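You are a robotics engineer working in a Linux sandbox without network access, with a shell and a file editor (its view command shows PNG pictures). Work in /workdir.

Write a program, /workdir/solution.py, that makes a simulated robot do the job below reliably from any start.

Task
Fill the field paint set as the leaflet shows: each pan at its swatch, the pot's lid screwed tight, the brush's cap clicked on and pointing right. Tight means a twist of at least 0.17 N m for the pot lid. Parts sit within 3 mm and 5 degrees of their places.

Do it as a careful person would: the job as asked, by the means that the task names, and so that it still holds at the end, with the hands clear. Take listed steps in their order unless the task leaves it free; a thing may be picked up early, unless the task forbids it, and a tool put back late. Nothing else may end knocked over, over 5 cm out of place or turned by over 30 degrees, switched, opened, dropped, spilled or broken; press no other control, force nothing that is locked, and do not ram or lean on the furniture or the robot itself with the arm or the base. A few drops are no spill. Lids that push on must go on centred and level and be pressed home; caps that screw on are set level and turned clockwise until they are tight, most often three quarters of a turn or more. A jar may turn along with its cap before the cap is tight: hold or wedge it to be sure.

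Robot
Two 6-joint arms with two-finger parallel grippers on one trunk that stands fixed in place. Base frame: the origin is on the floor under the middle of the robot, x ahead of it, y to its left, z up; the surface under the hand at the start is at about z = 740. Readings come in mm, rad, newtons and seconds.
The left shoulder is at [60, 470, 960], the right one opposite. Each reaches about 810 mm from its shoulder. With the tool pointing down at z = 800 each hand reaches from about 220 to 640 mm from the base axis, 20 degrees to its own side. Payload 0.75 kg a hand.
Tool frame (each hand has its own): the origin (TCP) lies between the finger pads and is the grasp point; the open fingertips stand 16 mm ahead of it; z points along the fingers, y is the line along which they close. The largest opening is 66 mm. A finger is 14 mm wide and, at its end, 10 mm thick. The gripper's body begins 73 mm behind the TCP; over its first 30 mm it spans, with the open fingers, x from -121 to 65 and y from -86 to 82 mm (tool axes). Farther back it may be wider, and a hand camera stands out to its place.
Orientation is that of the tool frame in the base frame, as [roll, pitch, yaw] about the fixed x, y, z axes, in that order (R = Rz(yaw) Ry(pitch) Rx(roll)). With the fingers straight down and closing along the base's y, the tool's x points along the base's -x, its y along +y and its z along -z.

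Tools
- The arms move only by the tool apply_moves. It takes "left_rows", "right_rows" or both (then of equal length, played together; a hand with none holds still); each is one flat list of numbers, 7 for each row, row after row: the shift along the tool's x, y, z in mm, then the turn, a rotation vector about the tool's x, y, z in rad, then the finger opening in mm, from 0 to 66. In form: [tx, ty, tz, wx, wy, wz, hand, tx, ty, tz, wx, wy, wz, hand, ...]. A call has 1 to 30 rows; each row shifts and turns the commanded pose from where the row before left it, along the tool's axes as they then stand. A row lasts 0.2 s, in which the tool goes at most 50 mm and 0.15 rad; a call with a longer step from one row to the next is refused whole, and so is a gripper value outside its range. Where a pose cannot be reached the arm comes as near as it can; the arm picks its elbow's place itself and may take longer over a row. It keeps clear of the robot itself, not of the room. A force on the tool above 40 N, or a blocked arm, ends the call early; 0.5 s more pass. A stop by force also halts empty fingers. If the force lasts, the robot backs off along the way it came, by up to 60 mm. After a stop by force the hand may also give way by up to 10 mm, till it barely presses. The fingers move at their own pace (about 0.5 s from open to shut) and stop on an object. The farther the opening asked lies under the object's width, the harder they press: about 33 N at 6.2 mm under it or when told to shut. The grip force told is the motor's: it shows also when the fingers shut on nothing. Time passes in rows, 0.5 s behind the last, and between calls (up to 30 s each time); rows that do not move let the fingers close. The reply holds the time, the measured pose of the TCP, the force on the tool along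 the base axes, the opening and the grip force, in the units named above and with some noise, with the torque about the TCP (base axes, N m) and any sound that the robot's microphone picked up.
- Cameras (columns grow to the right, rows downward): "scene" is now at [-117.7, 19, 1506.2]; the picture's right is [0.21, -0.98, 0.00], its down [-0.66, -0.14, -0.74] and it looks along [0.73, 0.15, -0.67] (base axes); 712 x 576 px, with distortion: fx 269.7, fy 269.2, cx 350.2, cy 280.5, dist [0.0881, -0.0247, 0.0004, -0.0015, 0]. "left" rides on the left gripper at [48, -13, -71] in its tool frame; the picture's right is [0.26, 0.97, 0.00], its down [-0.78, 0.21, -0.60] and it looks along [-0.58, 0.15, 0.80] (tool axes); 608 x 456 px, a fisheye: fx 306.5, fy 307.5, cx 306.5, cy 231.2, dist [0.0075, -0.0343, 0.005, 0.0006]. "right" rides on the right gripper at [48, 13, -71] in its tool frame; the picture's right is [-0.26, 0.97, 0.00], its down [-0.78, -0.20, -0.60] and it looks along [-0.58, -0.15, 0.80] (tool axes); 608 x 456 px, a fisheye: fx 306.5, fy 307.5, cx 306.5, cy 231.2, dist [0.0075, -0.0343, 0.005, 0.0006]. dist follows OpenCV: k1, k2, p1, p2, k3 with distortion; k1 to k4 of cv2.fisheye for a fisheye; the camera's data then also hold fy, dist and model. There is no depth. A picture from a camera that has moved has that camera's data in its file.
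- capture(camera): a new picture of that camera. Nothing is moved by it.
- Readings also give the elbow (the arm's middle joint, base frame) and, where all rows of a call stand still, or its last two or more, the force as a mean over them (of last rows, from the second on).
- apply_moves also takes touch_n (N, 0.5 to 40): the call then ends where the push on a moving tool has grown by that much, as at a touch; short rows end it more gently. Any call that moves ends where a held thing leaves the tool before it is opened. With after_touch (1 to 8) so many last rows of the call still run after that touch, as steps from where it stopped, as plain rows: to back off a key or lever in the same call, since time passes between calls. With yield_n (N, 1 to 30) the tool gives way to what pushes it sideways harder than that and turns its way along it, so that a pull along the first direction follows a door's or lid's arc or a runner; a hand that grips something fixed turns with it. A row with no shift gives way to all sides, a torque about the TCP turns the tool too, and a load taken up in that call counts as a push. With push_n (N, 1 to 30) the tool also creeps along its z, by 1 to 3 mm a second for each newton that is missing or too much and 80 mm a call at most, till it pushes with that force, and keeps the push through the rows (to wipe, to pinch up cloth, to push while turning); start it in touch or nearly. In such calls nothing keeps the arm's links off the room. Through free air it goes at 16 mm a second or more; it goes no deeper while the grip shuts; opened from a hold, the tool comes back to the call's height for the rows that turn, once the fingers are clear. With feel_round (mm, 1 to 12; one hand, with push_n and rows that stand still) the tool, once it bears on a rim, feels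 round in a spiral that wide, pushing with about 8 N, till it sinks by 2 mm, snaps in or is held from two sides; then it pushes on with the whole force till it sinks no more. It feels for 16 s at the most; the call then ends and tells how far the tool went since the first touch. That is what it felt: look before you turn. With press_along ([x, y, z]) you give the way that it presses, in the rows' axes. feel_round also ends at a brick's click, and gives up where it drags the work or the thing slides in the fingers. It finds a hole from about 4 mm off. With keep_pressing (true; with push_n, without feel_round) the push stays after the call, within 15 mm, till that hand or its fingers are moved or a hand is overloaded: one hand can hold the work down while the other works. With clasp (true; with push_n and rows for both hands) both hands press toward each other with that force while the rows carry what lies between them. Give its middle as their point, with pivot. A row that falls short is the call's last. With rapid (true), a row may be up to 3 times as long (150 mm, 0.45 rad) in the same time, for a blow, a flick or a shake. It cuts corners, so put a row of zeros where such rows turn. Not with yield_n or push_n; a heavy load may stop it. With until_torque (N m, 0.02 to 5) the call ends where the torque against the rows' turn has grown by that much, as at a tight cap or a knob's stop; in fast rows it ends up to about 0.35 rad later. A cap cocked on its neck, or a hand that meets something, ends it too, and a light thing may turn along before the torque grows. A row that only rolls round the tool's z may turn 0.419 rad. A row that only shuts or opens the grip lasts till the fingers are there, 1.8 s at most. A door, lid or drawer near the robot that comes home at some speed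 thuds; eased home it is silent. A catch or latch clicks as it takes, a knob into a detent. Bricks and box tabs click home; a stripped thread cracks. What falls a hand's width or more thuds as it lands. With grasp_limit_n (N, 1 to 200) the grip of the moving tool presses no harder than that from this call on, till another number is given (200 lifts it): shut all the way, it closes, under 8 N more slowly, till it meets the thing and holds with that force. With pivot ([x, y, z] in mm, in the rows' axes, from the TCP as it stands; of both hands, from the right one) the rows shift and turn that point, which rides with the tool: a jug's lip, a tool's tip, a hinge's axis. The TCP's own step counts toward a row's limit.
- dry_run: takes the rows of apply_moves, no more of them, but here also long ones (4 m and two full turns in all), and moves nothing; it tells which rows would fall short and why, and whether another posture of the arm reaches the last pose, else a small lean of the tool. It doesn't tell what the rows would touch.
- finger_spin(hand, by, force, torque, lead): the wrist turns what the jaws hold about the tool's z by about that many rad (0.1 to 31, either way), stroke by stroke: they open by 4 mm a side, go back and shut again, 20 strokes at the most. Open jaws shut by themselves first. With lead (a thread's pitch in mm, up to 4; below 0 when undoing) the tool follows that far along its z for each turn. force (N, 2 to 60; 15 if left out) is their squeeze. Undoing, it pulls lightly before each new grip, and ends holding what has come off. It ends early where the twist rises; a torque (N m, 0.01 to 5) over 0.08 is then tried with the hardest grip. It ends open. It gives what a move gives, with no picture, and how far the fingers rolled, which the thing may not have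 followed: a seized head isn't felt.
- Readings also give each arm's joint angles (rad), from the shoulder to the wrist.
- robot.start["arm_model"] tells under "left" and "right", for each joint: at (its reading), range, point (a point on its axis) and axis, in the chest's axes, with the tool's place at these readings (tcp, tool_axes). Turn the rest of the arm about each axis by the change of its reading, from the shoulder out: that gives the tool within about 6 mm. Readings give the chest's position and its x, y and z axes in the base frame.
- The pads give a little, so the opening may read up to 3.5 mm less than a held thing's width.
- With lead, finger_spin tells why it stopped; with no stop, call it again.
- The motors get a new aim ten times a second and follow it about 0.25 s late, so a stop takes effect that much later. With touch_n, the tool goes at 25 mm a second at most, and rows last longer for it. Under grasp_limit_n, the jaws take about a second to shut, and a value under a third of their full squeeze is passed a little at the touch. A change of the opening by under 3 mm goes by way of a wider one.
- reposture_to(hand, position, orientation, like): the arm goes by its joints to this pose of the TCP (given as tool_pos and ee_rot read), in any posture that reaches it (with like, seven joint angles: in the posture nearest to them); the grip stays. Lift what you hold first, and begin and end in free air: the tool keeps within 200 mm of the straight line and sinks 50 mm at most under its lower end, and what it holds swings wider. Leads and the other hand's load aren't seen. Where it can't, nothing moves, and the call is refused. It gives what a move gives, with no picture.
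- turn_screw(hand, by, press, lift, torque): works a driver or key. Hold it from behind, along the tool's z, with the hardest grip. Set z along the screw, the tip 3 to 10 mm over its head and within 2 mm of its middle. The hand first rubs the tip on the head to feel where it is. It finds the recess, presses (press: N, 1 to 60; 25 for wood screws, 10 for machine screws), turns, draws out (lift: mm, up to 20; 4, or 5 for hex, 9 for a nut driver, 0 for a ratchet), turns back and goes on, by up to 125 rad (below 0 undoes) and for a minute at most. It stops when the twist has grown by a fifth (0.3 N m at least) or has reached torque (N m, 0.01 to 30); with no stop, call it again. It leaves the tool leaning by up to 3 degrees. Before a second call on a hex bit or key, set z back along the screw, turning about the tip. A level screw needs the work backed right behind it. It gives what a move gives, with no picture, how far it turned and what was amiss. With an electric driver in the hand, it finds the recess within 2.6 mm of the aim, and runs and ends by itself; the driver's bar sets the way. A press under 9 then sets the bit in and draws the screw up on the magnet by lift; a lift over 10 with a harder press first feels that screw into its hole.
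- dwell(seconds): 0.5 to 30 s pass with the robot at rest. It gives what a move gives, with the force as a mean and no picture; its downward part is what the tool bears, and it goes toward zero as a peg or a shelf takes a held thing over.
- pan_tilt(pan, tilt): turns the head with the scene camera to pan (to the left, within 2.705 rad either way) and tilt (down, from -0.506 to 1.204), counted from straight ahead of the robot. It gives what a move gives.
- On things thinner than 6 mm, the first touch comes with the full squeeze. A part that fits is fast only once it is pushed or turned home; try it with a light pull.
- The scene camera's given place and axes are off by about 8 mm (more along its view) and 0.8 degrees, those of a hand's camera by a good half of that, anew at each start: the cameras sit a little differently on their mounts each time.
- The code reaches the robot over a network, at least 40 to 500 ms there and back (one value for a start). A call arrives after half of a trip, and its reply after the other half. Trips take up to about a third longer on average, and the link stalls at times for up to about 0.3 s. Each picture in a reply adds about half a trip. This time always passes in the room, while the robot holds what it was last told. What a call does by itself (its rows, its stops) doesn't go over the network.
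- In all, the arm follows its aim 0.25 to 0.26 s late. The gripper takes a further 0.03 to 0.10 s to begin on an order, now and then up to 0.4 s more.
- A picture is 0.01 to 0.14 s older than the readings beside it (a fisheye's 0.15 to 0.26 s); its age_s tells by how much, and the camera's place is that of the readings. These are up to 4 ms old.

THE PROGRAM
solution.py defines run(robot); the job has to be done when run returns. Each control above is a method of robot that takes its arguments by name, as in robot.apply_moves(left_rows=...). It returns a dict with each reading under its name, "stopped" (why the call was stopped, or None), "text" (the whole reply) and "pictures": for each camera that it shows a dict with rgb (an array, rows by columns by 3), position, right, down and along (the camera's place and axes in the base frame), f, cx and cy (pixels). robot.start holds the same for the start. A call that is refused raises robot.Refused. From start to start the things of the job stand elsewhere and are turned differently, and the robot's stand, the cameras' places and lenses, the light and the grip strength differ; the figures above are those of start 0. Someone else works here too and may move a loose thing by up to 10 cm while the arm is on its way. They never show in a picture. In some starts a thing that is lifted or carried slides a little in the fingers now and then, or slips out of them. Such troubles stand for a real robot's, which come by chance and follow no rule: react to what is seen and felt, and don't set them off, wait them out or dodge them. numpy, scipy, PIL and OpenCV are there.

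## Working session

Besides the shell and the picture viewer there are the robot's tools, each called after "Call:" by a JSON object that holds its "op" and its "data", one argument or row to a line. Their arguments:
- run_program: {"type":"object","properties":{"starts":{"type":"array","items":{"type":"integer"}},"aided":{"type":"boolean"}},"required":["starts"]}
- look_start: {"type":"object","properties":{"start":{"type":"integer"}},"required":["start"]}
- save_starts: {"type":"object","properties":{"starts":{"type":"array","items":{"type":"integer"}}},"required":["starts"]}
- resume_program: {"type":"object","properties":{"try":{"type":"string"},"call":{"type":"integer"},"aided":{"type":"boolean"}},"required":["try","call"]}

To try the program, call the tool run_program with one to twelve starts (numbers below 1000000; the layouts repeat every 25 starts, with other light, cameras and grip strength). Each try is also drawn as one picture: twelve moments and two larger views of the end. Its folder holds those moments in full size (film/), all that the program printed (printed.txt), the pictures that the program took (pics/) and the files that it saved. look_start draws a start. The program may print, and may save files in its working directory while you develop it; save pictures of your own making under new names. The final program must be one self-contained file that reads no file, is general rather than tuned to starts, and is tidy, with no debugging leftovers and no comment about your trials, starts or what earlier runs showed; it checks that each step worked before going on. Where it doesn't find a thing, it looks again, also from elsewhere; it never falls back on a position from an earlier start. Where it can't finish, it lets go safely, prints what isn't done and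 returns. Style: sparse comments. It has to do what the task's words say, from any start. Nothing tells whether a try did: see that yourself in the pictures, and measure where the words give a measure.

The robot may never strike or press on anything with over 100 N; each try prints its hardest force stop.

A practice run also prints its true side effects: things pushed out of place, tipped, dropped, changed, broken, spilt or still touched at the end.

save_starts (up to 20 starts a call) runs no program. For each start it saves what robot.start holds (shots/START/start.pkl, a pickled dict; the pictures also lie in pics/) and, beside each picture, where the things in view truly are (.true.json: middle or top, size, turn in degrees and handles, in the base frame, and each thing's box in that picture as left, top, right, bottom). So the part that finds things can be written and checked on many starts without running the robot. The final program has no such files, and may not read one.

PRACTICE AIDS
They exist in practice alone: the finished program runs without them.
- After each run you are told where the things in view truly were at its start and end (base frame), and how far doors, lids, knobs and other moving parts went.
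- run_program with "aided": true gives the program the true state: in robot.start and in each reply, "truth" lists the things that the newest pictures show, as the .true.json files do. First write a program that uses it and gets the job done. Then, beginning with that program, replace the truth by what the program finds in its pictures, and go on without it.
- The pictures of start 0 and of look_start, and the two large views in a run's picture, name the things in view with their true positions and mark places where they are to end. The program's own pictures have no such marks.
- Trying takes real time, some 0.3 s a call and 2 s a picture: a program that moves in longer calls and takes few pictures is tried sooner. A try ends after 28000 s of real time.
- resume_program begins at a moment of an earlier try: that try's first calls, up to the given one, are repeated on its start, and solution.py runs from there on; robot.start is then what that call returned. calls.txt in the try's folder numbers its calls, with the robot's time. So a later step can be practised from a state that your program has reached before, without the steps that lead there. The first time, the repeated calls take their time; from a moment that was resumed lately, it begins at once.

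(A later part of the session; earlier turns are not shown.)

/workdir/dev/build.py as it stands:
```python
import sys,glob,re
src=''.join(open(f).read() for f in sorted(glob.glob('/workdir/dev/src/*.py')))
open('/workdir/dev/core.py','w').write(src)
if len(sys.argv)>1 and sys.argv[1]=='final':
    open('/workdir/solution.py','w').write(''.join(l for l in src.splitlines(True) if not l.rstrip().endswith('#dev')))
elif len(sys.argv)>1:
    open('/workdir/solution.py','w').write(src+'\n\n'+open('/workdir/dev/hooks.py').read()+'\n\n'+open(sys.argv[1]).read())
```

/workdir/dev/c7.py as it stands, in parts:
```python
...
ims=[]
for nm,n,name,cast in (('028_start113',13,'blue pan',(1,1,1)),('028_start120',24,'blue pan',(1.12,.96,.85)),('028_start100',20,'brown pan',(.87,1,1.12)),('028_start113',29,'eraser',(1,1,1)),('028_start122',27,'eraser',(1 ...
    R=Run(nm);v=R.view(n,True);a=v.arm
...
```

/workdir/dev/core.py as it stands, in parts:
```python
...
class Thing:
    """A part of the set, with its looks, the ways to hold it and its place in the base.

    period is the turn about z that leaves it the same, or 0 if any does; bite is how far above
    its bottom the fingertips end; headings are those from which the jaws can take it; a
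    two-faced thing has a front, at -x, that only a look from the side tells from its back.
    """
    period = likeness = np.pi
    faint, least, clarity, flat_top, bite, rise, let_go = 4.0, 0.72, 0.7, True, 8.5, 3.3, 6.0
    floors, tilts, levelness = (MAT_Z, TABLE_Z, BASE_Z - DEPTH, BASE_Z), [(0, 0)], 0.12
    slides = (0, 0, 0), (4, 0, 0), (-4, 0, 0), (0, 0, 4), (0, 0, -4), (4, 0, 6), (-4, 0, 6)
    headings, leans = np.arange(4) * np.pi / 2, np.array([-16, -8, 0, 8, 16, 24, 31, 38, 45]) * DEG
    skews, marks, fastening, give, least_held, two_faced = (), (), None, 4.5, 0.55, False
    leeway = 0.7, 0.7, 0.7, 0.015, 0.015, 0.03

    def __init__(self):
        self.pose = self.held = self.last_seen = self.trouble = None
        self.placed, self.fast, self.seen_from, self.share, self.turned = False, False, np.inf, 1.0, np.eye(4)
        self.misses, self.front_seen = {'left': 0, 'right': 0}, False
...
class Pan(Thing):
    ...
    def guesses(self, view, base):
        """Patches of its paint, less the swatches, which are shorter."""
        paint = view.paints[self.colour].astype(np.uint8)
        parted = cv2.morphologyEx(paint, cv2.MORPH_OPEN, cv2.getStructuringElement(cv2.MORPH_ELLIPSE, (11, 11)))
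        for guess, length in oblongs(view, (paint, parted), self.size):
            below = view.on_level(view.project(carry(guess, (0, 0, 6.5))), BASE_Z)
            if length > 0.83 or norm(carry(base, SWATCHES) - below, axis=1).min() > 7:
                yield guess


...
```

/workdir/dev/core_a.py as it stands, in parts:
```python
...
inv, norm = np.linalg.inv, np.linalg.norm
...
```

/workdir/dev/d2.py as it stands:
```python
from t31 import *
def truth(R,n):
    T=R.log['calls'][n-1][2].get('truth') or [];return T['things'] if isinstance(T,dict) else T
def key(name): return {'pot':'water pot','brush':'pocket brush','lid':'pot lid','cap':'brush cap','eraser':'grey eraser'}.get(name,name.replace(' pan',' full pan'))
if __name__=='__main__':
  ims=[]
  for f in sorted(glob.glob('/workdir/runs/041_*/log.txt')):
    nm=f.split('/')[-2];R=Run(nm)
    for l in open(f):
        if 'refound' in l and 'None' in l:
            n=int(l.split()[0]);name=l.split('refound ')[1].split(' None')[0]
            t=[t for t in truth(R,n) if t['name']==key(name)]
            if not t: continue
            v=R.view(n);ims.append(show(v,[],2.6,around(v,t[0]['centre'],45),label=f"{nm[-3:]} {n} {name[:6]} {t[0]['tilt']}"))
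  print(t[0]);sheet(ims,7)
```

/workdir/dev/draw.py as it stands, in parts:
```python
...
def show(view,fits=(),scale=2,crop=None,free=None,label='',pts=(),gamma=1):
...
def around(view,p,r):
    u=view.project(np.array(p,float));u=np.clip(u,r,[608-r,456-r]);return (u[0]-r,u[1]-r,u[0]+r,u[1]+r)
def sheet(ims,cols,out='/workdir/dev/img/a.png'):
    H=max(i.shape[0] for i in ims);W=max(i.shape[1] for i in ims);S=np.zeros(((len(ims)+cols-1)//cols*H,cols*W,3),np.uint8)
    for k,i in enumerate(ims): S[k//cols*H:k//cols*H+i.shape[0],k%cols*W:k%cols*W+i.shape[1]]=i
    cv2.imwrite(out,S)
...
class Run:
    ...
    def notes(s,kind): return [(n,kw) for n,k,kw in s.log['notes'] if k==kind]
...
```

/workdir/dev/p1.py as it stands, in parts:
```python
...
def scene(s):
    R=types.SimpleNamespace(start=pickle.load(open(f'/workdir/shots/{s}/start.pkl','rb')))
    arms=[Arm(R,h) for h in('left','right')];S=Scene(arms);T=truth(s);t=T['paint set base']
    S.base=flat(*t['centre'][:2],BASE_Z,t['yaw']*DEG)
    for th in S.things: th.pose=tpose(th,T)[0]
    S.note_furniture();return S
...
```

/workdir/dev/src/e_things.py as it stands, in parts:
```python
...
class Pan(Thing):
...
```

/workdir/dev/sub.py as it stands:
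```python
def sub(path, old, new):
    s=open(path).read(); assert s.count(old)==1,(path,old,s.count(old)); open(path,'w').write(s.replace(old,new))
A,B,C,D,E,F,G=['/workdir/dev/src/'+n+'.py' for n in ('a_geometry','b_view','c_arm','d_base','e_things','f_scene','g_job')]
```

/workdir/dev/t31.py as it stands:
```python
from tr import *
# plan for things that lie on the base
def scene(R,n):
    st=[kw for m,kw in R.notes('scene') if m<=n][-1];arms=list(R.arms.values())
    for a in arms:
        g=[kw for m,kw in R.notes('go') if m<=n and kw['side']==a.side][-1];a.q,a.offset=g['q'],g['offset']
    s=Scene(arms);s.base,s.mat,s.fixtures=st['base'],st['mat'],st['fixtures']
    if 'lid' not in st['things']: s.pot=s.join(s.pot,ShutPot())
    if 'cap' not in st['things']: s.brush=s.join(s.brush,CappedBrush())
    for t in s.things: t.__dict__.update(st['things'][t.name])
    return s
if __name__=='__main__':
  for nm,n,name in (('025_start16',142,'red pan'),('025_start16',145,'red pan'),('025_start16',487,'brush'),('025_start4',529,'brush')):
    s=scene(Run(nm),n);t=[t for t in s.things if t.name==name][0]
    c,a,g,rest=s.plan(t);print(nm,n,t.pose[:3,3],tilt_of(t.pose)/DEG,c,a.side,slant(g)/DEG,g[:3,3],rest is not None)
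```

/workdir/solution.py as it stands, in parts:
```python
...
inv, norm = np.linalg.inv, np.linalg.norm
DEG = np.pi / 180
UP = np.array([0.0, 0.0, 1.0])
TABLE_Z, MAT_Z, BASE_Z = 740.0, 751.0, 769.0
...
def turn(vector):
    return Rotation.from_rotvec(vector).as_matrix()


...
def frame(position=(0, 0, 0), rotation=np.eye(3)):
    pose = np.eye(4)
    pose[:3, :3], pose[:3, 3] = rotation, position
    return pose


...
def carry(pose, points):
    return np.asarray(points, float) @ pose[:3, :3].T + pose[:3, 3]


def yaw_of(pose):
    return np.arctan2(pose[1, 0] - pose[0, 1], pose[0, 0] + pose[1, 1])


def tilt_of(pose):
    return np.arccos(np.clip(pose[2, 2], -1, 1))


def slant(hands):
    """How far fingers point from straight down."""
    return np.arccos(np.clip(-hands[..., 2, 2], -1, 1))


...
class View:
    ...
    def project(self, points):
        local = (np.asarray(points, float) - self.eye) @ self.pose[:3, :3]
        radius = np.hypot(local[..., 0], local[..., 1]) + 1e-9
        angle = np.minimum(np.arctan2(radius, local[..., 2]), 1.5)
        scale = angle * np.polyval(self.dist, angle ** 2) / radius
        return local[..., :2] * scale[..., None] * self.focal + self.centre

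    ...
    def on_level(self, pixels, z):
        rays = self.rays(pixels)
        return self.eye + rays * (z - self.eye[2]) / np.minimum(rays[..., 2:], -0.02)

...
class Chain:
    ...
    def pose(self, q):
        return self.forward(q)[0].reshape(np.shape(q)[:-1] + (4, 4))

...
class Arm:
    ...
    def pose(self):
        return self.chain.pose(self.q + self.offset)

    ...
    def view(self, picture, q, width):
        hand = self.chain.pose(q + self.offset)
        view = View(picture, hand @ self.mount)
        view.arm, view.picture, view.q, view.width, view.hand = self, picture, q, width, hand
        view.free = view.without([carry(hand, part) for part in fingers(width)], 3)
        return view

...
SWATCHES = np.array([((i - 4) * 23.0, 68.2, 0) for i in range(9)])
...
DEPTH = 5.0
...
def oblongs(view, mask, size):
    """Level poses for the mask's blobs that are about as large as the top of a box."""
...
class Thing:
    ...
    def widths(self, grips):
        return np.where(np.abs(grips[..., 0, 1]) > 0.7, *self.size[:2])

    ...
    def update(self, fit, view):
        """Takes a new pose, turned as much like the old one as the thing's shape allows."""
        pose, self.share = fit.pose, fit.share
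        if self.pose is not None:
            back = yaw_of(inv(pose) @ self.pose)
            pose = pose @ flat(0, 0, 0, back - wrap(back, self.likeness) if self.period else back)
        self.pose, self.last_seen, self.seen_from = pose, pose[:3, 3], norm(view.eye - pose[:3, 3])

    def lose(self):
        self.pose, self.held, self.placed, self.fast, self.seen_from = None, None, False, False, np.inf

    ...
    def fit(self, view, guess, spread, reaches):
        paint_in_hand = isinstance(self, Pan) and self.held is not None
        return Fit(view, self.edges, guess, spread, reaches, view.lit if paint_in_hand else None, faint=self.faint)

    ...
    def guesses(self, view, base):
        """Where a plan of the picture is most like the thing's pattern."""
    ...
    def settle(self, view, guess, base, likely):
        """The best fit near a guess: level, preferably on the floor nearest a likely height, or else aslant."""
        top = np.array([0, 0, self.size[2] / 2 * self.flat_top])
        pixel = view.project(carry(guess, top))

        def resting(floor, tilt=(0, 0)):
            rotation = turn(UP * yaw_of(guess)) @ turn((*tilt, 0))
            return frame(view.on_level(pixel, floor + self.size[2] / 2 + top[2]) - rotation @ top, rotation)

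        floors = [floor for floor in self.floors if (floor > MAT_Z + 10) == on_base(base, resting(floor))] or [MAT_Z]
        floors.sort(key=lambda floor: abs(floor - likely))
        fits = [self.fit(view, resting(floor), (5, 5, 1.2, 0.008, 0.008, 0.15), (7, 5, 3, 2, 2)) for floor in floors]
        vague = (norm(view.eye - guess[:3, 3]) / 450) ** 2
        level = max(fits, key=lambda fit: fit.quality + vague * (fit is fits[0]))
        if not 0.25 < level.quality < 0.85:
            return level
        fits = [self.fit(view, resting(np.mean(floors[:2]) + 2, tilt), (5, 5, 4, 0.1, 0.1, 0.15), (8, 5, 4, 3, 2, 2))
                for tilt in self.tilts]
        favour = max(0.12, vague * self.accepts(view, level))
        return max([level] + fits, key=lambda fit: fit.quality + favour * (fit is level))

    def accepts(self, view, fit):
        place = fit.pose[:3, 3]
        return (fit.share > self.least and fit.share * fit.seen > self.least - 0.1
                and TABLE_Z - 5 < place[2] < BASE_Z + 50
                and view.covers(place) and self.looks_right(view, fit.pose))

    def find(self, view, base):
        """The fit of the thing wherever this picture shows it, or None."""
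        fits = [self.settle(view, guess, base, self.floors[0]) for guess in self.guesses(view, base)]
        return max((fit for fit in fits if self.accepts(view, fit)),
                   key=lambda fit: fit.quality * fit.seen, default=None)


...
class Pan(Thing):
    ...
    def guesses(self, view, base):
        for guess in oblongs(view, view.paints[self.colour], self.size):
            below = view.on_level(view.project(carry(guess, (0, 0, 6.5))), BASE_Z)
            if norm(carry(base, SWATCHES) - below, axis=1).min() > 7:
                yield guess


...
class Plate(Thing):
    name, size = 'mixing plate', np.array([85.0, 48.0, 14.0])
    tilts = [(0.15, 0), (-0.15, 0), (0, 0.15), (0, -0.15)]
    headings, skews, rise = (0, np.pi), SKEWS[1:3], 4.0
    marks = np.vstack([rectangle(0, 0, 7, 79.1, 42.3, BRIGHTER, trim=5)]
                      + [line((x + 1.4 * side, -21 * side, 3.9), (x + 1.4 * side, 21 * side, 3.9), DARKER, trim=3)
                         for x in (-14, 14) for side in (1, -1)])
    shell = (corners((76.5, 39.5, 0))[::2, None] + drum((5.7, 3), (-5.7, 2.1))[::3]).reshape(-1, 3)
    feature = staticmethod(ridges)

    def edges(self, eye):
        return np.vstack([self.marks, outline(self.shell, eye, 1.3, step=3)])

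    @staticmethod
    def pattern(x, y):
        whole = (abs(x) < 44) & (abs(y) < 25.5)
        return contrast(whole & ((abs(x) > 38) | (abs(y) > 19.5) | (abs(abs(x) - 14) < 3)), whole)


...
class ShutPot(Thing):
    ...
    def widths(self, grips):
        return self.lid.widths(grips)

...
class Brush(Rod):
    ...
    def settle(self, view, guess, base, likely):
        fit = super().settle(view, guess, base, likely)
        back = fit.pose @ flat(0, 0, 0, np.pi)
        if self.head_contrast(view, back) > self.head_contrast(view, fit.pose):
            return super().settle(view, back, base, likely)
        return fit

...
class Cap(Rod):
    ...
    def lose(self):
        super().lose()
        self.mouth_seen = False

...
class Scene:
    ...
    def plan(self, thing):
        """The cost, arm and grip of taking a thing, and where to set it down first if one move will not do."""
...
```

View /workdir/dev/img/a.png

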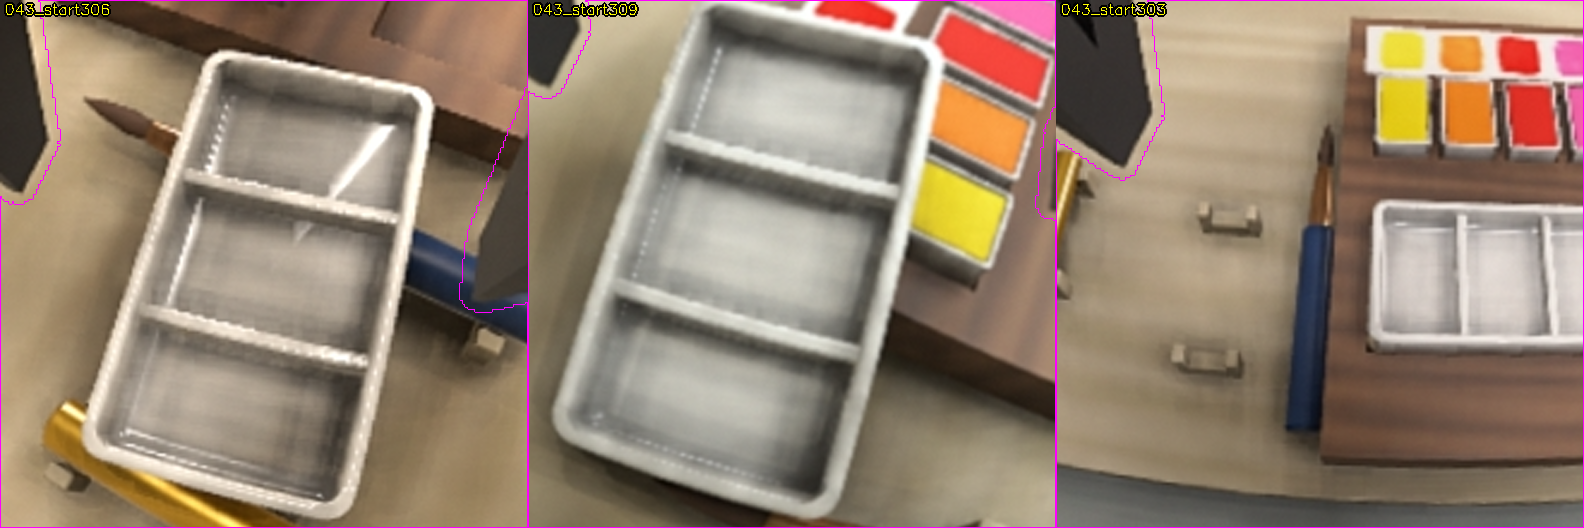

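```bash
cd /workdir/dev; export OMP_NUM_THREADS=1 OPENBLAS_NUM_THREADS=1; python3 build.py >/dev/null; cp final_038.py ../solution.py; cat > y2.py <<'E'
from d2 import *
import time
for nm,ns in (('043_start306',(347,349,351,353,357,365)),('043_start309',(305,307,309,311,315,319))):
    R=Run(nm)
    for n in ns:
        t=[t for t in truth(R,n) if t['name']=='mixing plate'][0]; v=R.view(n); s=scene(R,n); p=s.plate
        gs=list(p.guesses(v,s.base)); g=min(gs,key=lambda g:norm(g[:2,3]-t['centre'][:2]))
        lv=p.settle(v,g,s.base,MAT_Z)
        pixel=v.project(carry(g,(0,0,7))); out=[]
        for floor in (755,763,771,779):
            for tilt in ((0,0),(.2,0),(-.2,0),(0,.2),(0,-.2),(.4,0),(-.4,0),(0,.4),(0,-.4)):
                rot=turn(UP*yaw_of(g))@turn((*tilt,0)); top=np.array([0,0,7.])
                f=p.fit(v,frame(v.on_level(pixel,floor+14)-rot@top,rot),(5,5,4,.1,.1,.15),(8,5,4,3,2,2))
                out.append((f.quality,floor,tilt,f.pose[:3,3].round(),round(tilt_of(f.pose)/DEG),round(f.share,2)))
        out.sort(key=lambda o:-o[0])
        print(nm,n,'dist',round(norm(v.eye-t['centre'])),'old',round(lv.quality,2),lv.pose[:3,3].round(),'true',t['centre'],t['tilt'])
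        print('   best',round(out[0][0],2),out[0][3:],'from',[(o[1],o[2]) for o in out if o[0]>out[0][0]-.05])
E
timeout 400 python3 y2.py
```

```text
043_start306 347 dist 206 old 0.6 [355. 172. 774.] true [357.0, 171.0, 778.0] 0
   best 0.84 (array([354., 172., 778.]), 1, np.float64(0.95)) from [(779, (0, 0)), (779, (0, 0.2)), (771, (0, 0)), (771, (0.2, 0)), (779, (-0.2, 0)), (771, (0, -0.2)), (763, (0.2, 0)), (763, (0, 0)), (779, (0.2, 0)), (755, (0, -0.2)), (763, (0, -0.2)), (763, (0.4, 0)), (771, (0, 0.2)), (771, (-0.2, 0)), (755, (0.2, 0)), (755, (0, 0)), (779, (0, -0.2)), (755, (0.4, 0)), (771, (0.4, 0)), (763, (0, -0.4)), (771, (0, -0.4)), (779, (0, 0.4)), (763, (-0.2, 0)), (779, (0.4, 0)), (763, (0, 0.2)), (779, (-0.4, 0)), (779, (0, -0.4)), (771, (-0.4, 0)), (771, (0, 0.4)), (755, (-0.2, 0)), (755, (0, 0.2)), (763, (0, 0.4)), (763, (-0.4, 0)), (755, (0, 0.4)), (755, (-0.4, 0))]
043_start306 349 dist 140 old 0.48 [354. 167. 757.] true [357.0, 171.0, 778.0] 0
   best 0.85 (array([354., 172., 778.]), 0, np.float64(0.94)) from [(771, (-0.2, 0)), (763, (0, 0)), (771, (0, 0)), (771, (0.2, 0)), (779, (-0.2, 0)), (779, (0, 0.2)), (763, (-0.4, 0)), (771, (0, 0.2)), (771, (-0.4, 0)), (763, (-0.2, 0)), (779, (-0.4, 0)), (779, (0, 0.4))]
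043_start306 351 dist 216 old 0.68 [355. 171. 775.] true [357.0, 171.0, 778.0] 0
   best 0.83 (array([354., 172., 778.]), 1, np.float64(0.91)) from [(763, (0, 0.4)), (755, (-0.2, 0)), (771, (0, 0.4)), (779, (0, -0.2)), (779, (0, 0.2)), (771, (0, 0.2)), (779, (0.4, 0)), (763, (0, 0)), (779, (0, 0.4)), (771, (0, 0)), (755, (0, 0.2)), (763, (0, 0.2)), (771, (-0.2, 0)), (763, (-0.2, 0)), (763, (0.2, 0)), (755, (0, 0)), (771, (0.2, 0)), (771, (-0.4, 0)), (779, (-0.2, 0)), (763, (0, -0.2)), (779, (0, 0)), (779, (0.2, 0)), (755, (0.2, 0)), (763, (-0.4, 0)), (771, (0, -0.2)), (755, (-0.4, 0)), (755, (0, -0.2)), (779, (-0.4, 0)), (771, (0.4, 0)), (763, (0.4, 0))]
043_start306 353 dist 140 old 0.46 [355. 168. 757.] true [357.0, 171.0, 778.0] 0
   best 0.86 (array([355., 172., 777.]), 0, np.float64(0.94)) from [(771, (0, -0.2)), (763, (-0.4, 0)), (771, (-0.2, 0)), (763, (-0.2, 0)), (779, (-0.4, 0)), (771, (0, 0)), (771, (0, 0.2)), (763, (0, 0)), (779, (0, 0.2)), (771, (-0.4, 0))]
043_start306 357 dist 141 old 0.48 [355. 168. 757.] true [357.0, 171.0, 778.0] 0
   best 0.87 (array([354., 172., 777.]), 0, np.float64(0.96)) from [(771, (0, 0)), (779, (-0.2, 0)), (779, (0, 0.2)), (771, (-0.2, 0)), (771, (-0.4, 0)), (771, (0.2, 0)), (763, (-0.2, 0)), (779, (-0.4, 0)), (763, (-0.4, 0)), (771, (0, 0.2)), (763, (0, 0)), (771, (0, -0.2))]
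043_start306 365 dist 141 old 0.47 [354. 168. 757.] true [357.0, 171.0, 778.0] 0
   best 0.85 (array([355., 172., 777.]), 0, np.float64(0.96)) from [(771, (0, 0)), (779, (-0.2, 0)), (763, (0, 0)), (763, (-0.2, 0)), (779, (0, 0.2)), (771, (0.2, 0)), (771, (-0.4, 0)), (763, (-0.4, 0)), (771, (0, 0.2)), (771, (-0.2, 0)), (779, (-0.4, 0)), (779, (0, 0.4)), (771, (0, -0.2))]
043_start309 305 dist 246 old 0.81 [398.  57. 775.] true [391.0, 57.0, 777.0] 23
   best 0.82 (array([397.,  57., 776.]), 22, np.float64(0.95)) from [(771, (0, 0.4)), (779, (0, 0.4)), (779, (-0.2, 0)), (779, (-0.4, 0)), (771, (0, 0.2)), (771, (0, 0)), (779, (0, 0.2)), (771, (-0.2, 0)), (763, (0, 0.4)), (771, (-0.4, 0)), (763, (0, 0)), (779, (0, -0.2)), (763, (0, 0.2)), (771, (0, -0.2)), (779, (0, 0)), (771, (0.2, 0)), (779, (0.2, 0)), (771, (0, -0.4)), (755, (0, 0.4)), (779, (0.4, 0)), (771, (0.4, 0)), (763, (0.2, 0)), (763, (0, -0.2)), (763, (0.4, 0)), (755, (0, 0.2)), (755, (0.2, 0)), (755, (0, 0)), (755, (-0.2, 0)), (755, (0.4, 0)), (755, (0, -0.2))]
043_start309 307 dist 128 old 0.5 [396.  57. 772.] true [391.0, 57.0, 777.0] 23
   best 0.6 (array([397.,  57., 775.]), 19, np.float64(0.66)) from [(763, (0, 0.4))]
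043_start309 309 dist 217 old 0.87 [397.  57. 777.] true [391.0, 57.0, 777.0] 23
   best 0.87 (array([397.,  57., 777.]), 23, np.float64(0.98)) from [(771, (0, 0.2)), (779, (0, 0.2)), (779, (0, 0.4)), (771, (0, 0.4)), (771, (0.2, 0)), (763, (0, 0.4)), (763, (0.2, 0)), (755, (0, 0.4)), (779, (0.2, 0)), (763, (0, 0.2)), (755, (0.2, 0)), (779, (0, 0)), (771, (0, 0)), (763, (0, 0)), (763, (0.4, 0)), (755, (0, 0.2)), (755, (0.4, 0)), (771, (0.4, 0)), (779, (0.4, 0)), (755, (0, 0)), (779, (0, -0.2)), (779, (-0.2, 0)), (771, (-0.2, 0)), (763, (-0.2, 0)), (755, (-0.2, 0)), (771, (0, -0.2))]
043_start309 311 dist 129 old 0.48 [396.  56. 769.] true [391.0, 57.0, 777.0] 23
   best 0.81 (array([397.,  57., 777.]), 24, np.float64(0.92)) from [(771, (0, 0.4)), (763, (0, 0.4))]
043_start309 315 dist 127 old 0.46 [395.  56. 769.] true [391.0, 57.0, 777.0] 23
   best 0.51 (array([397.,  56., 774.]), 17, np.float64(0.59)) from [(763, (0, 0.4)), (755, (0, 0.4)), (763, (0, 0.2)), (763, (0.2, 0)), (755, (0, 0))]
043_start309 319 dist 129 old 0.49 [395.  56. 768.] true [391.0, 57.0, 777.0] 23
   best 0.84 (array([397.,  57., 777.]), 24, np.float64(0.98)) from [(763, (0, 0.4)), (771, (0, 0.4))]
```

```bash
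cd /workdir/dev; export OMP_NUM_THREADS=1 OPENBLAS_NUM_THREADS=1; cp -r src src_043; cat > p49.py <<'E'
from sub import *
sub(E,"""        fits = [self.fit(view, resting(np.mean(floors[:2]) + 2, tilt), (5, 5, 4, 0.1, 0.1, 0.15), (8, 5, 4, 3, 2, 2))
                for tilt in self.tilts]
""","""        starts = [resting(np.mean(floors[:2]) + perch, tilt) for perch, tilt in product(self.perches, self.tilts)]
        fits = [self.fit(view, start, (5, 5, 4, 0.1, 0.1, 0.15), (8, 5, 4, 3, 2, 2))
                for start in starts + [guess] * (guess is self.pose)]
""")
sub(E,"    floors, tilts, levelness = (MAT_Z, TABLE_Z, BASE_Z - DEPTH, BASE_Z), [(0, 0)], 0.12\n",
"    floors, perches, tilts, levelness = (MAT_Z, TABLE_Z, BASE_Z - DEPTH, BASE_Z), (2,), [(0, 0)], 0.12\n")
sub(E,"    tilts = [(0.15, 0), (-0.15, 0), (0, 0.15), (0, -0.15)]\n","    perches, tilts = (2, 22), [(0.15, 0), (-0.15, 0), (0, 0.2), (0, -0.2)]\n")
E
python3 p49.py; python3 build.py >/dev/null; cp final_038.py ../solution.py; cat > y3.py <<'E'
from d2 import *
for nm,ns in (('043_start306',(347,351,355,359,363)),('043_start309',(305,309,313,317,321))):
    R=Run(nm)
    for n in ns:
        t=[t for t in truth(R,n) if t['name']=='mixing plate'][0]; v=R.view(n); s=scene(R,n); p=s.plate; p.lose()
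        f=p.find(v,s.base)
        if not f: print(nm,n,'none'); continue
        p.update(f,v); v2=R.view(n+2); g=p.settle(v2,p.pose,s.base,p.pose[2,3]-7)
        print(nm,n,f.pose[:3,3].round(),round(tilt_of(f.pose)/DEG),round(f.share,2),'near',g.pose[:3,3].round(),round(tilt_of(g.pose)/DEG),round(g.share,2),p.accepts(v2,g))
        p.update(g,v2); c,a,gr,rest=s.plan(p); print('    plan',round(c,1),a.side,round(slant(p.pose@gr)/DEG),p.widths(gr),rest is not None)
E
timeout 400 python3 y3.py
```

```text
043_start306 347 [355. 172. 774.] 1 0.87 near [354. 172. 778.] 0 0.94 True
    plan 2.8 left 0 48.0 False
043_start306 351 [355. 171. 775.] 1 0.85 near [355. 172. 777.] 0 0.94 True
    plan 2.9 left 0 48.0 False
043_start306 355 [355. 172. 776.] 1 0.99 near [354. 172. 777.] 0 0.95 True
    plan 3.1 left 0 48.0 False
043_start306 359 [354. 172. 777.] 1 0.96 near [354. 172. 778.] 0 0.95 True
    plan 2.6 left 0 48.0 False
043_start306 363 [355. 171. 775.] 1 0.85 near [355. 172. 777.] 0 0.96 True
    plan 2.9 left 0 48.0 False
043_start309 305 [397.  57. 776.] 22 0.93 near [397.  57. 777.] 24 0.96 True
    plan 3.6 left 17 48.0 False
043_start309 309 [397.  57. 777.] 23 0.98 near [399.  54. 761.] 0 0.2 False
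    plan 28.2 left 31 48.0 True
043_start309 313 [397.  57. 776.] 23 0.99 near [397.  57. 777.] 24 0.95 True
    plan 3.3 left 17 48.0 False
043_start309 317 [397.  58. 777.] 23 1.0 near [400.  53. 761.] 0 0.32 False
    plan 38.5 left 45 48.0 True
043_start309 321 [396.  57. 777.] 23 0.98 near [397.  57. 777.] 24 0.96 True
    plan 3.2 left 17 48.0 False
```

```bash
cd /workdir/runs; grep -n -B1 -A40 "DROP" 043_start301/log.txt | cut -c1-190 | tail -75
```

```text
143-181  365s     held [ 0.04 -0.11 -0.01] [-0.02 -0.25  0.01] 0.88 1.00 181
144:185  370s   DROP blue pan [([437.0, -136.0, 762.0], 135.0, 131)]
145-185  370s   TROUBLE dropped
146-185  370s == blue pan
147-185  370s   seek blue pan 3
148-187  373s     base [379.74  -2.09 769.32] -88.16 0.12 1.00 270
149-189  376s     base [379.28  -1.79 769.4 ] -88.24 0.07 0.81 461
150-191  379s     base [380.    -2.9  770.16] -88.42 0.18 0.96 299
151-193  382s     base [380.12  -2.87 769.94] -88.11 0.12 0.88 261
152-195  386s     base [379.65  -2.01 769.24] -88.35 0.26 0.79 528
153-197  390s     base [379.71  -2.05 770.2 ] -88.32 0.10 0.86 101
154-199  394s     base [380.64  -2.35 769.52] -88.16 0.05 0.97 121
155-201  397s     base [378.67  -1.94 768.65] -88.31 0.25 0.76 566
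156-201  398s   found [(np.float64(13.0), array([ 428.63, -130.65,  757.56]), 0.782051282051282)]
157-201  404s   plan fallen pan right 70.64 lean 31.00 skew 0.44 [ 411.17 -153.13]
158-203  410s     spot fallen pan [ 428.72 -132.21  758.88] 129.13 0.09 0.29 1.00
159-203  410s   seek fallen pan 0
160-205  415s     base [379.81  -2.24 768.86] -88.29 0.19 0.74 492
161-207  418s     base [380.57  -1.81 768.7 ] -88.43 0.52 0.75 493
162-209  422s     base [378.75  -1.93 768.78] -88.24 0.17 0.79 638
163-209  430s   plan fallen pan right 54.64 lean 31.00 skew 0.44 [ 411.17 -153.13]
164-211  436s     spot fallen pan [ 432.6  -128.6   745.76] 129.81 0.04 0.29 1.00
165-211  436s   seek fallen pan 0
166-213  440s     base [379.8   -2.22 769.28] -88.26 0.16 0.80 506
167-215  443s     base [379.64  -1.7  769.57] -88.25 0.18 0.82 426
168-217  446s     base [379.4   -2.25 769.39] -88.27 0.19 0.97 395
169-223  454s     base [380.82  -2.87 769.54] -88.18 0.13 1.00 129
170-225  457s     base [379.23  -2.25 769.2 ] -88.33 0.35 0.77 517
171-232  469s     base [380.    -1.84 768.43] -88.21 0.20 0.81 650
172-234  472s     base [380.16  -3.24 767.81] -88.47 0.14 0.95 404
173-236  475s     base [380.96  -2.51 768.59] -88.12 0.44 0.71 562
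174-238  478s     base [379.79  -1.53 768.78] -88.19 0.15 0.91 693
175-242  485s     base [379.5   -0.93 769.3 ] -88.10 0.36 0.95 628
176-249  496s     base [379.3   -2.81 770.06] -88.40 0.24 0.98 131
177-255  505s     base [379.26  -2.74 769.94] -88.31 0.36 0.85 482
178-264  518s     base [381.08  -2.49 768.55] -87.94 0.53 0.68 510
179-268  524s     base [379.93  -2.31 768.55] -88.39 0.03 0.90 466
180-272  530s     base [380.33  -1.59 768.58] -88.28 0.13 0.98 113
181-276  537s   TROUBLE the fallen pan was not found
182-276  537s == blue pan
183-276  537s   seek blue pan 3
184-279  541s     base [379.7   -2.35 769.24] -88.23 0.11 1.00 328
```

```bash
cd /workdir/dev; export OMP_NUM_THREADS=1 OPENBLAS_NUM_THREADS=1; cat > p50.py <<'E'
from sub import *
sub(E,"""        if not 0.25 < level.quality < 0.85:
            return level
        starts = [resting(np.mean(floors[:2]) + perch, tilt) for perch, tilt in product(self.perches, self.tilts)]
        fits = [self.fit(view, start, (5, 5, 4, 0.1, 0.1, 0.15), (8, 5, 4, 3, 2, 2))
                for start in starts + [guess] * (guess is self.pose)]
""","""        if level.quality > 0.85:
            return level
        starts = [guess] if tilt_of(guess) > 0.1 else []
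        if level.quality > 0.25:
            starts += [resting(np.mean(floors[:2]) + perch, tilt) for perch, tilt in product(self.perches, self.tilts)]
        fits = [self.fit(view, start, (5, 5, 4, 0.1, 0.1, 0.15), (8, 5, 4, 3, 2, 2)) for start in starts]
""")
E
python3 p50.py; python3 build.py >/dev/null; cp final_038.py ../solution.py; timeout 200 python3 y3.py; (time timeout 350 python3 c6.py core "1,1,1" 2) 2>&1 | tail -25 | cut -c1-200
```

```text
043_start306 347 [355. 172. 774.] 1 0.87 near [354. 172. 778.] 0 0.94 True
    plan 2.8 left 0 48.0 False
043_start306 351 [355. 171. 775.] 1 0.85 near [355. 172. 777.] 0 0.95 True
    plan 2.9 left 0 48.0 False
043_start306 355 [355. 172. 776.] 1 0.99 near [354. 172. 777.] 0 0.95 True
    plan 3.1 left 0 48.0 False
043_start306 359 [354. 172. 777.] 1 0.96 near [354. 172. 778.] 0 0.95 True
    plan 2.6 left 0 48.0 False
043_start306 363 [355. 171. 775.] 1 0.85 near [355. 172. 777.] 0 0.96 True
    plan 2.9 left 0 48.0 False
043_start309 305 [397.  57. 776.] 22 0.93 near [397.  57. 777.] 24 0.96 True
    plan 3.6 left 17 48.0 False
043_start309 309 [397.  57. 777.] 23 0.98 near [397.  57. 777.] 24 0.93 True
    plan 3.3 left 17 48.0 False
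043_start309 313 [397.  57. 776.] 23 0.99 near [397.  57. 777.] 24 0.95 True
    plan 3.3 left 17 48.0 False
043_start309 317 [397.  58. 777.] 23 1.0 near [397.  57. 777.] 24 0.98 True
    plan 3.5 left 17 48.0 False
043_start309 321 [396.  57. 777.] 23 0.98 near [397.  57. 777.] 24 0.96 True
    plan 3.2 left 17 48.0 False
['core', '1,1,1'] yellow 29 orange 31 red pa 22 pink p 26 purple 42 blue p 19 teal p 25 green  29 brown  29 eraser 14 mixing 15 pot 21 lid 14 brush 17 cap 6 wrong [('100', 13, 'blue pan', 0.8), ('113'

real	2m56.248s
user	2m58.826s
sys	0m6.557s
```

```bash
cd /workdir/dev; export OMP_NUM_THREADS=1 OPENBLAS_NUM_THREADS=1; cat c6.py; (timeout 400 python3 c6.py core "1,1,1" 2 > o1.txt 2>&1 &) ; timeout 400 python3 c6.py core_038 "1,1,1" 2 > o2.txt 2>&1; sleep 20; cat o1.txt o2.txt
```

```text
# detection with and without balancing, under added casts
import sys,importlib,pickle,glob,cv2,numpy as np
M=importlib.import_module(sys.argv[1]); cast=np.array(eval(sys.argv[2]))
def load(f): return np.clip(cv2.imread(f)[:,:,::-1]*cast,0,255).astype(np.uint8)
class R: pass
hit,wrong={}, []
for d in sorted(glob.glob('/workdir/runs/028_*'))[::int(sys.argv[3])]:
    log=pickle.load(open(d+'/log.pkl','rb')); r=R(); r.start=log['start']
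    for s in('left','right'): r.start['pictures'][s]['rgb']=load(f'{d}/pics/000_{s}.png')
    arms={s:M.Arm(r,s) for s in('left','right')}
    F=sorted((f for f in glob.glob(d+'/pics/*.png') if not f.split('/')[-1].startswith('000')),key=lambda f:int(f.split('/')[-1].split('_')[0]))
    files=dict(zip([i+1 for i,c in enumerate(log['calls']) if c[0]=='capture'],F))
    views={n:kw for n,k,kw in log['notes'] if k=='view'}
    n0,st=[(n,kw) for n,k,kw in log['notes'] if k=='scene' and kw['fixtures']][0]
    for n,kw in views.items():
        if n>n0 or n not in files or n<8: continue
        a=arms[kw['side']]; src=[k for k in views.values() if k['side']==kw['side']][-1]; a.offset,a.mount=src['offset'],src['mount']
        pic=dict(log['calls'][n-1][2]['pictures'][kw['side']]);pic['rgb']=load(files[n]); v=a.view(pic,kw['q'],kw['width'])
        for t in M.Scene([]).things:
            fit=t.find(v,st['base']); p=st['things'][t.name]['pose']
            if fit and p is not None:
                if M.apart(fit.pose,p)<12: hit[t.name]=hit.get(t.name,0)+1
                else: wrong.append((d[-3:],n,t.name,round(float(fit.share),2)))
print(sys.argv[1:3],' '.join(f'{t.name[:6]} {hit.get(t.name,0)}' for t in M.Scene([]).things),'wrong',wrong)
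['core_038', '1,1,1'] yellow 29 orange 30 red pa 22 pink p 26 purple 42 blue p 19 teal p 25 green  29 brown  28 eraser 14 mixing 15 pot 21 lid 9 brush 17 cap 6 wrong [('113', 13, 'eraser', 0.93), ('113', 29, 'eraser', 0.91), ('122', 16, 'eraser', 0.99)]
```

```bash
cd /workdir/dev; sleep 45; cat o1.txt
```

```text
['core', '1,1,1'] yellow 29 orange 31 red pa 22 pink p 26 purple 42 blue p 19 teal p 25 green  29 brown  29 eraser 14 mixing 15 pot 21 lid 14 brush 17 cap 6 wrong [('100', 13, 'blue pan', 0.8), ('113', 13, 'eraser', 0.78), ('113', 29, 'eraser', 0.91), ('122', 27, 'eraser', 0.75)]
```

```bash
cd /workdir/dev; export OMP_NUM_THREADS=1 OPENBLAS_NUM_THREADS=1; cat > y4.py <<'E'
from d2 import *
R=Run('028_start100'); n0,st=[(n,kw) for n,kw in R.notes('scene') if kw['fixtures']][0]
kw=R.views[13]; src=[k for k in R.views.values() if k['side']==kw['side']][-1]
v0=R.view(13); a=v0.arm; a.offset,a.mount=src['offset'],src['mount']; v=a.view(v0.picture,v0.q,v0.width)
p=Pan('blue'); f=p.find(v,st['base']); print(f and (f.pose[:3,3],tilt_of(f.pose)/DEG,f.share,carry(inv(st['base']),f.pose[:3,3])), st['things']['blue pan']['pose'][:3,3])
im=show(v,[],3,around(v,f.pose[:3,3],90)); sheet([im],1)
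E
timeout 200 python3 y4.py
```

```text
(array([387.15, 246.53, 751.23]), np.float64(17.023855304336788), np.float64(0.8), array([-162.55,  -11.19,  -15.39])) [574.54 -94.   755.5 ]
```

View /workdir/dev/img/a.png

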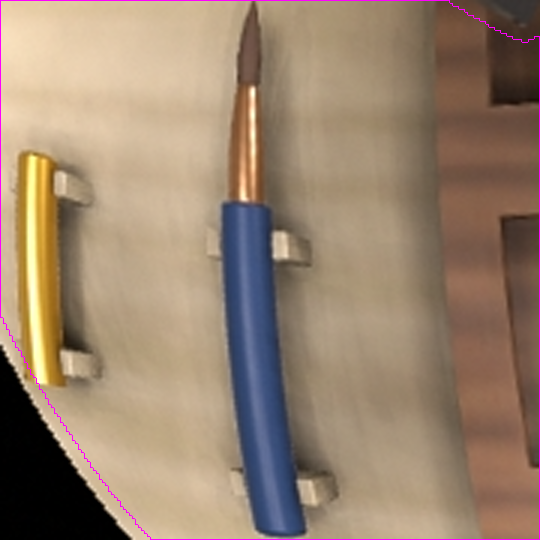

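```bash
cd /workdir/dev; export OMP_NUM_THREADS=1 OPENBLAS_NUM_THREADS=1; cat > p51.py <<'E'
from sub import *
sub(E,'''        """Patches of its paint, less the swatches, which are shorter."""
''','''        """Patches of its paint, less the swatches, which are shorter; a patch that touches one is parted from it."""
''')
sub(E,'''        for guess, length in oblongs(view, (paint, parted), self.size):
            below = view.on_level(view.project(carry(guess, (0, 0, 6.5))), BASE_Z)
            if length > 0.83 or norm(carry(base, SWATCHES) - below, axis=1).min() > 7:
                yield guess
''','''        for mask, farthest in ((paint, np.inf), (parted, 45)):
            for guess, length in oblongs(view, [mask], self.size):
                below = view.on_level(view.project(carry(guess, (0, 0, 6.5))), BASE_Z)
                if 7 * (length < 0.83) < norm(carry(base, SWATCHES) - below, axis=1).min() < farthest:
                    yield guess
''')
E
python3 p51.py; python3 build.py >/dev/null; cp final_038.py ../solution.py; sed -i 's/^im=.*//' y4.py; timeout 200 python3 y4.py; python3 build.py final; python3 lint.py; wc ../solution.py
```

```text
None [574.54 -94.   755.5 ]
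unused ['run', '_', 'album']
undefined []
calibrate {'album'}
long []
2259 lines
  2258  12830 107252 ../solution.py
```

```bash
cd /workdir/dev; cp ../solution.py final_044.py; cp -r src src_044
```

```text
(no output)
```

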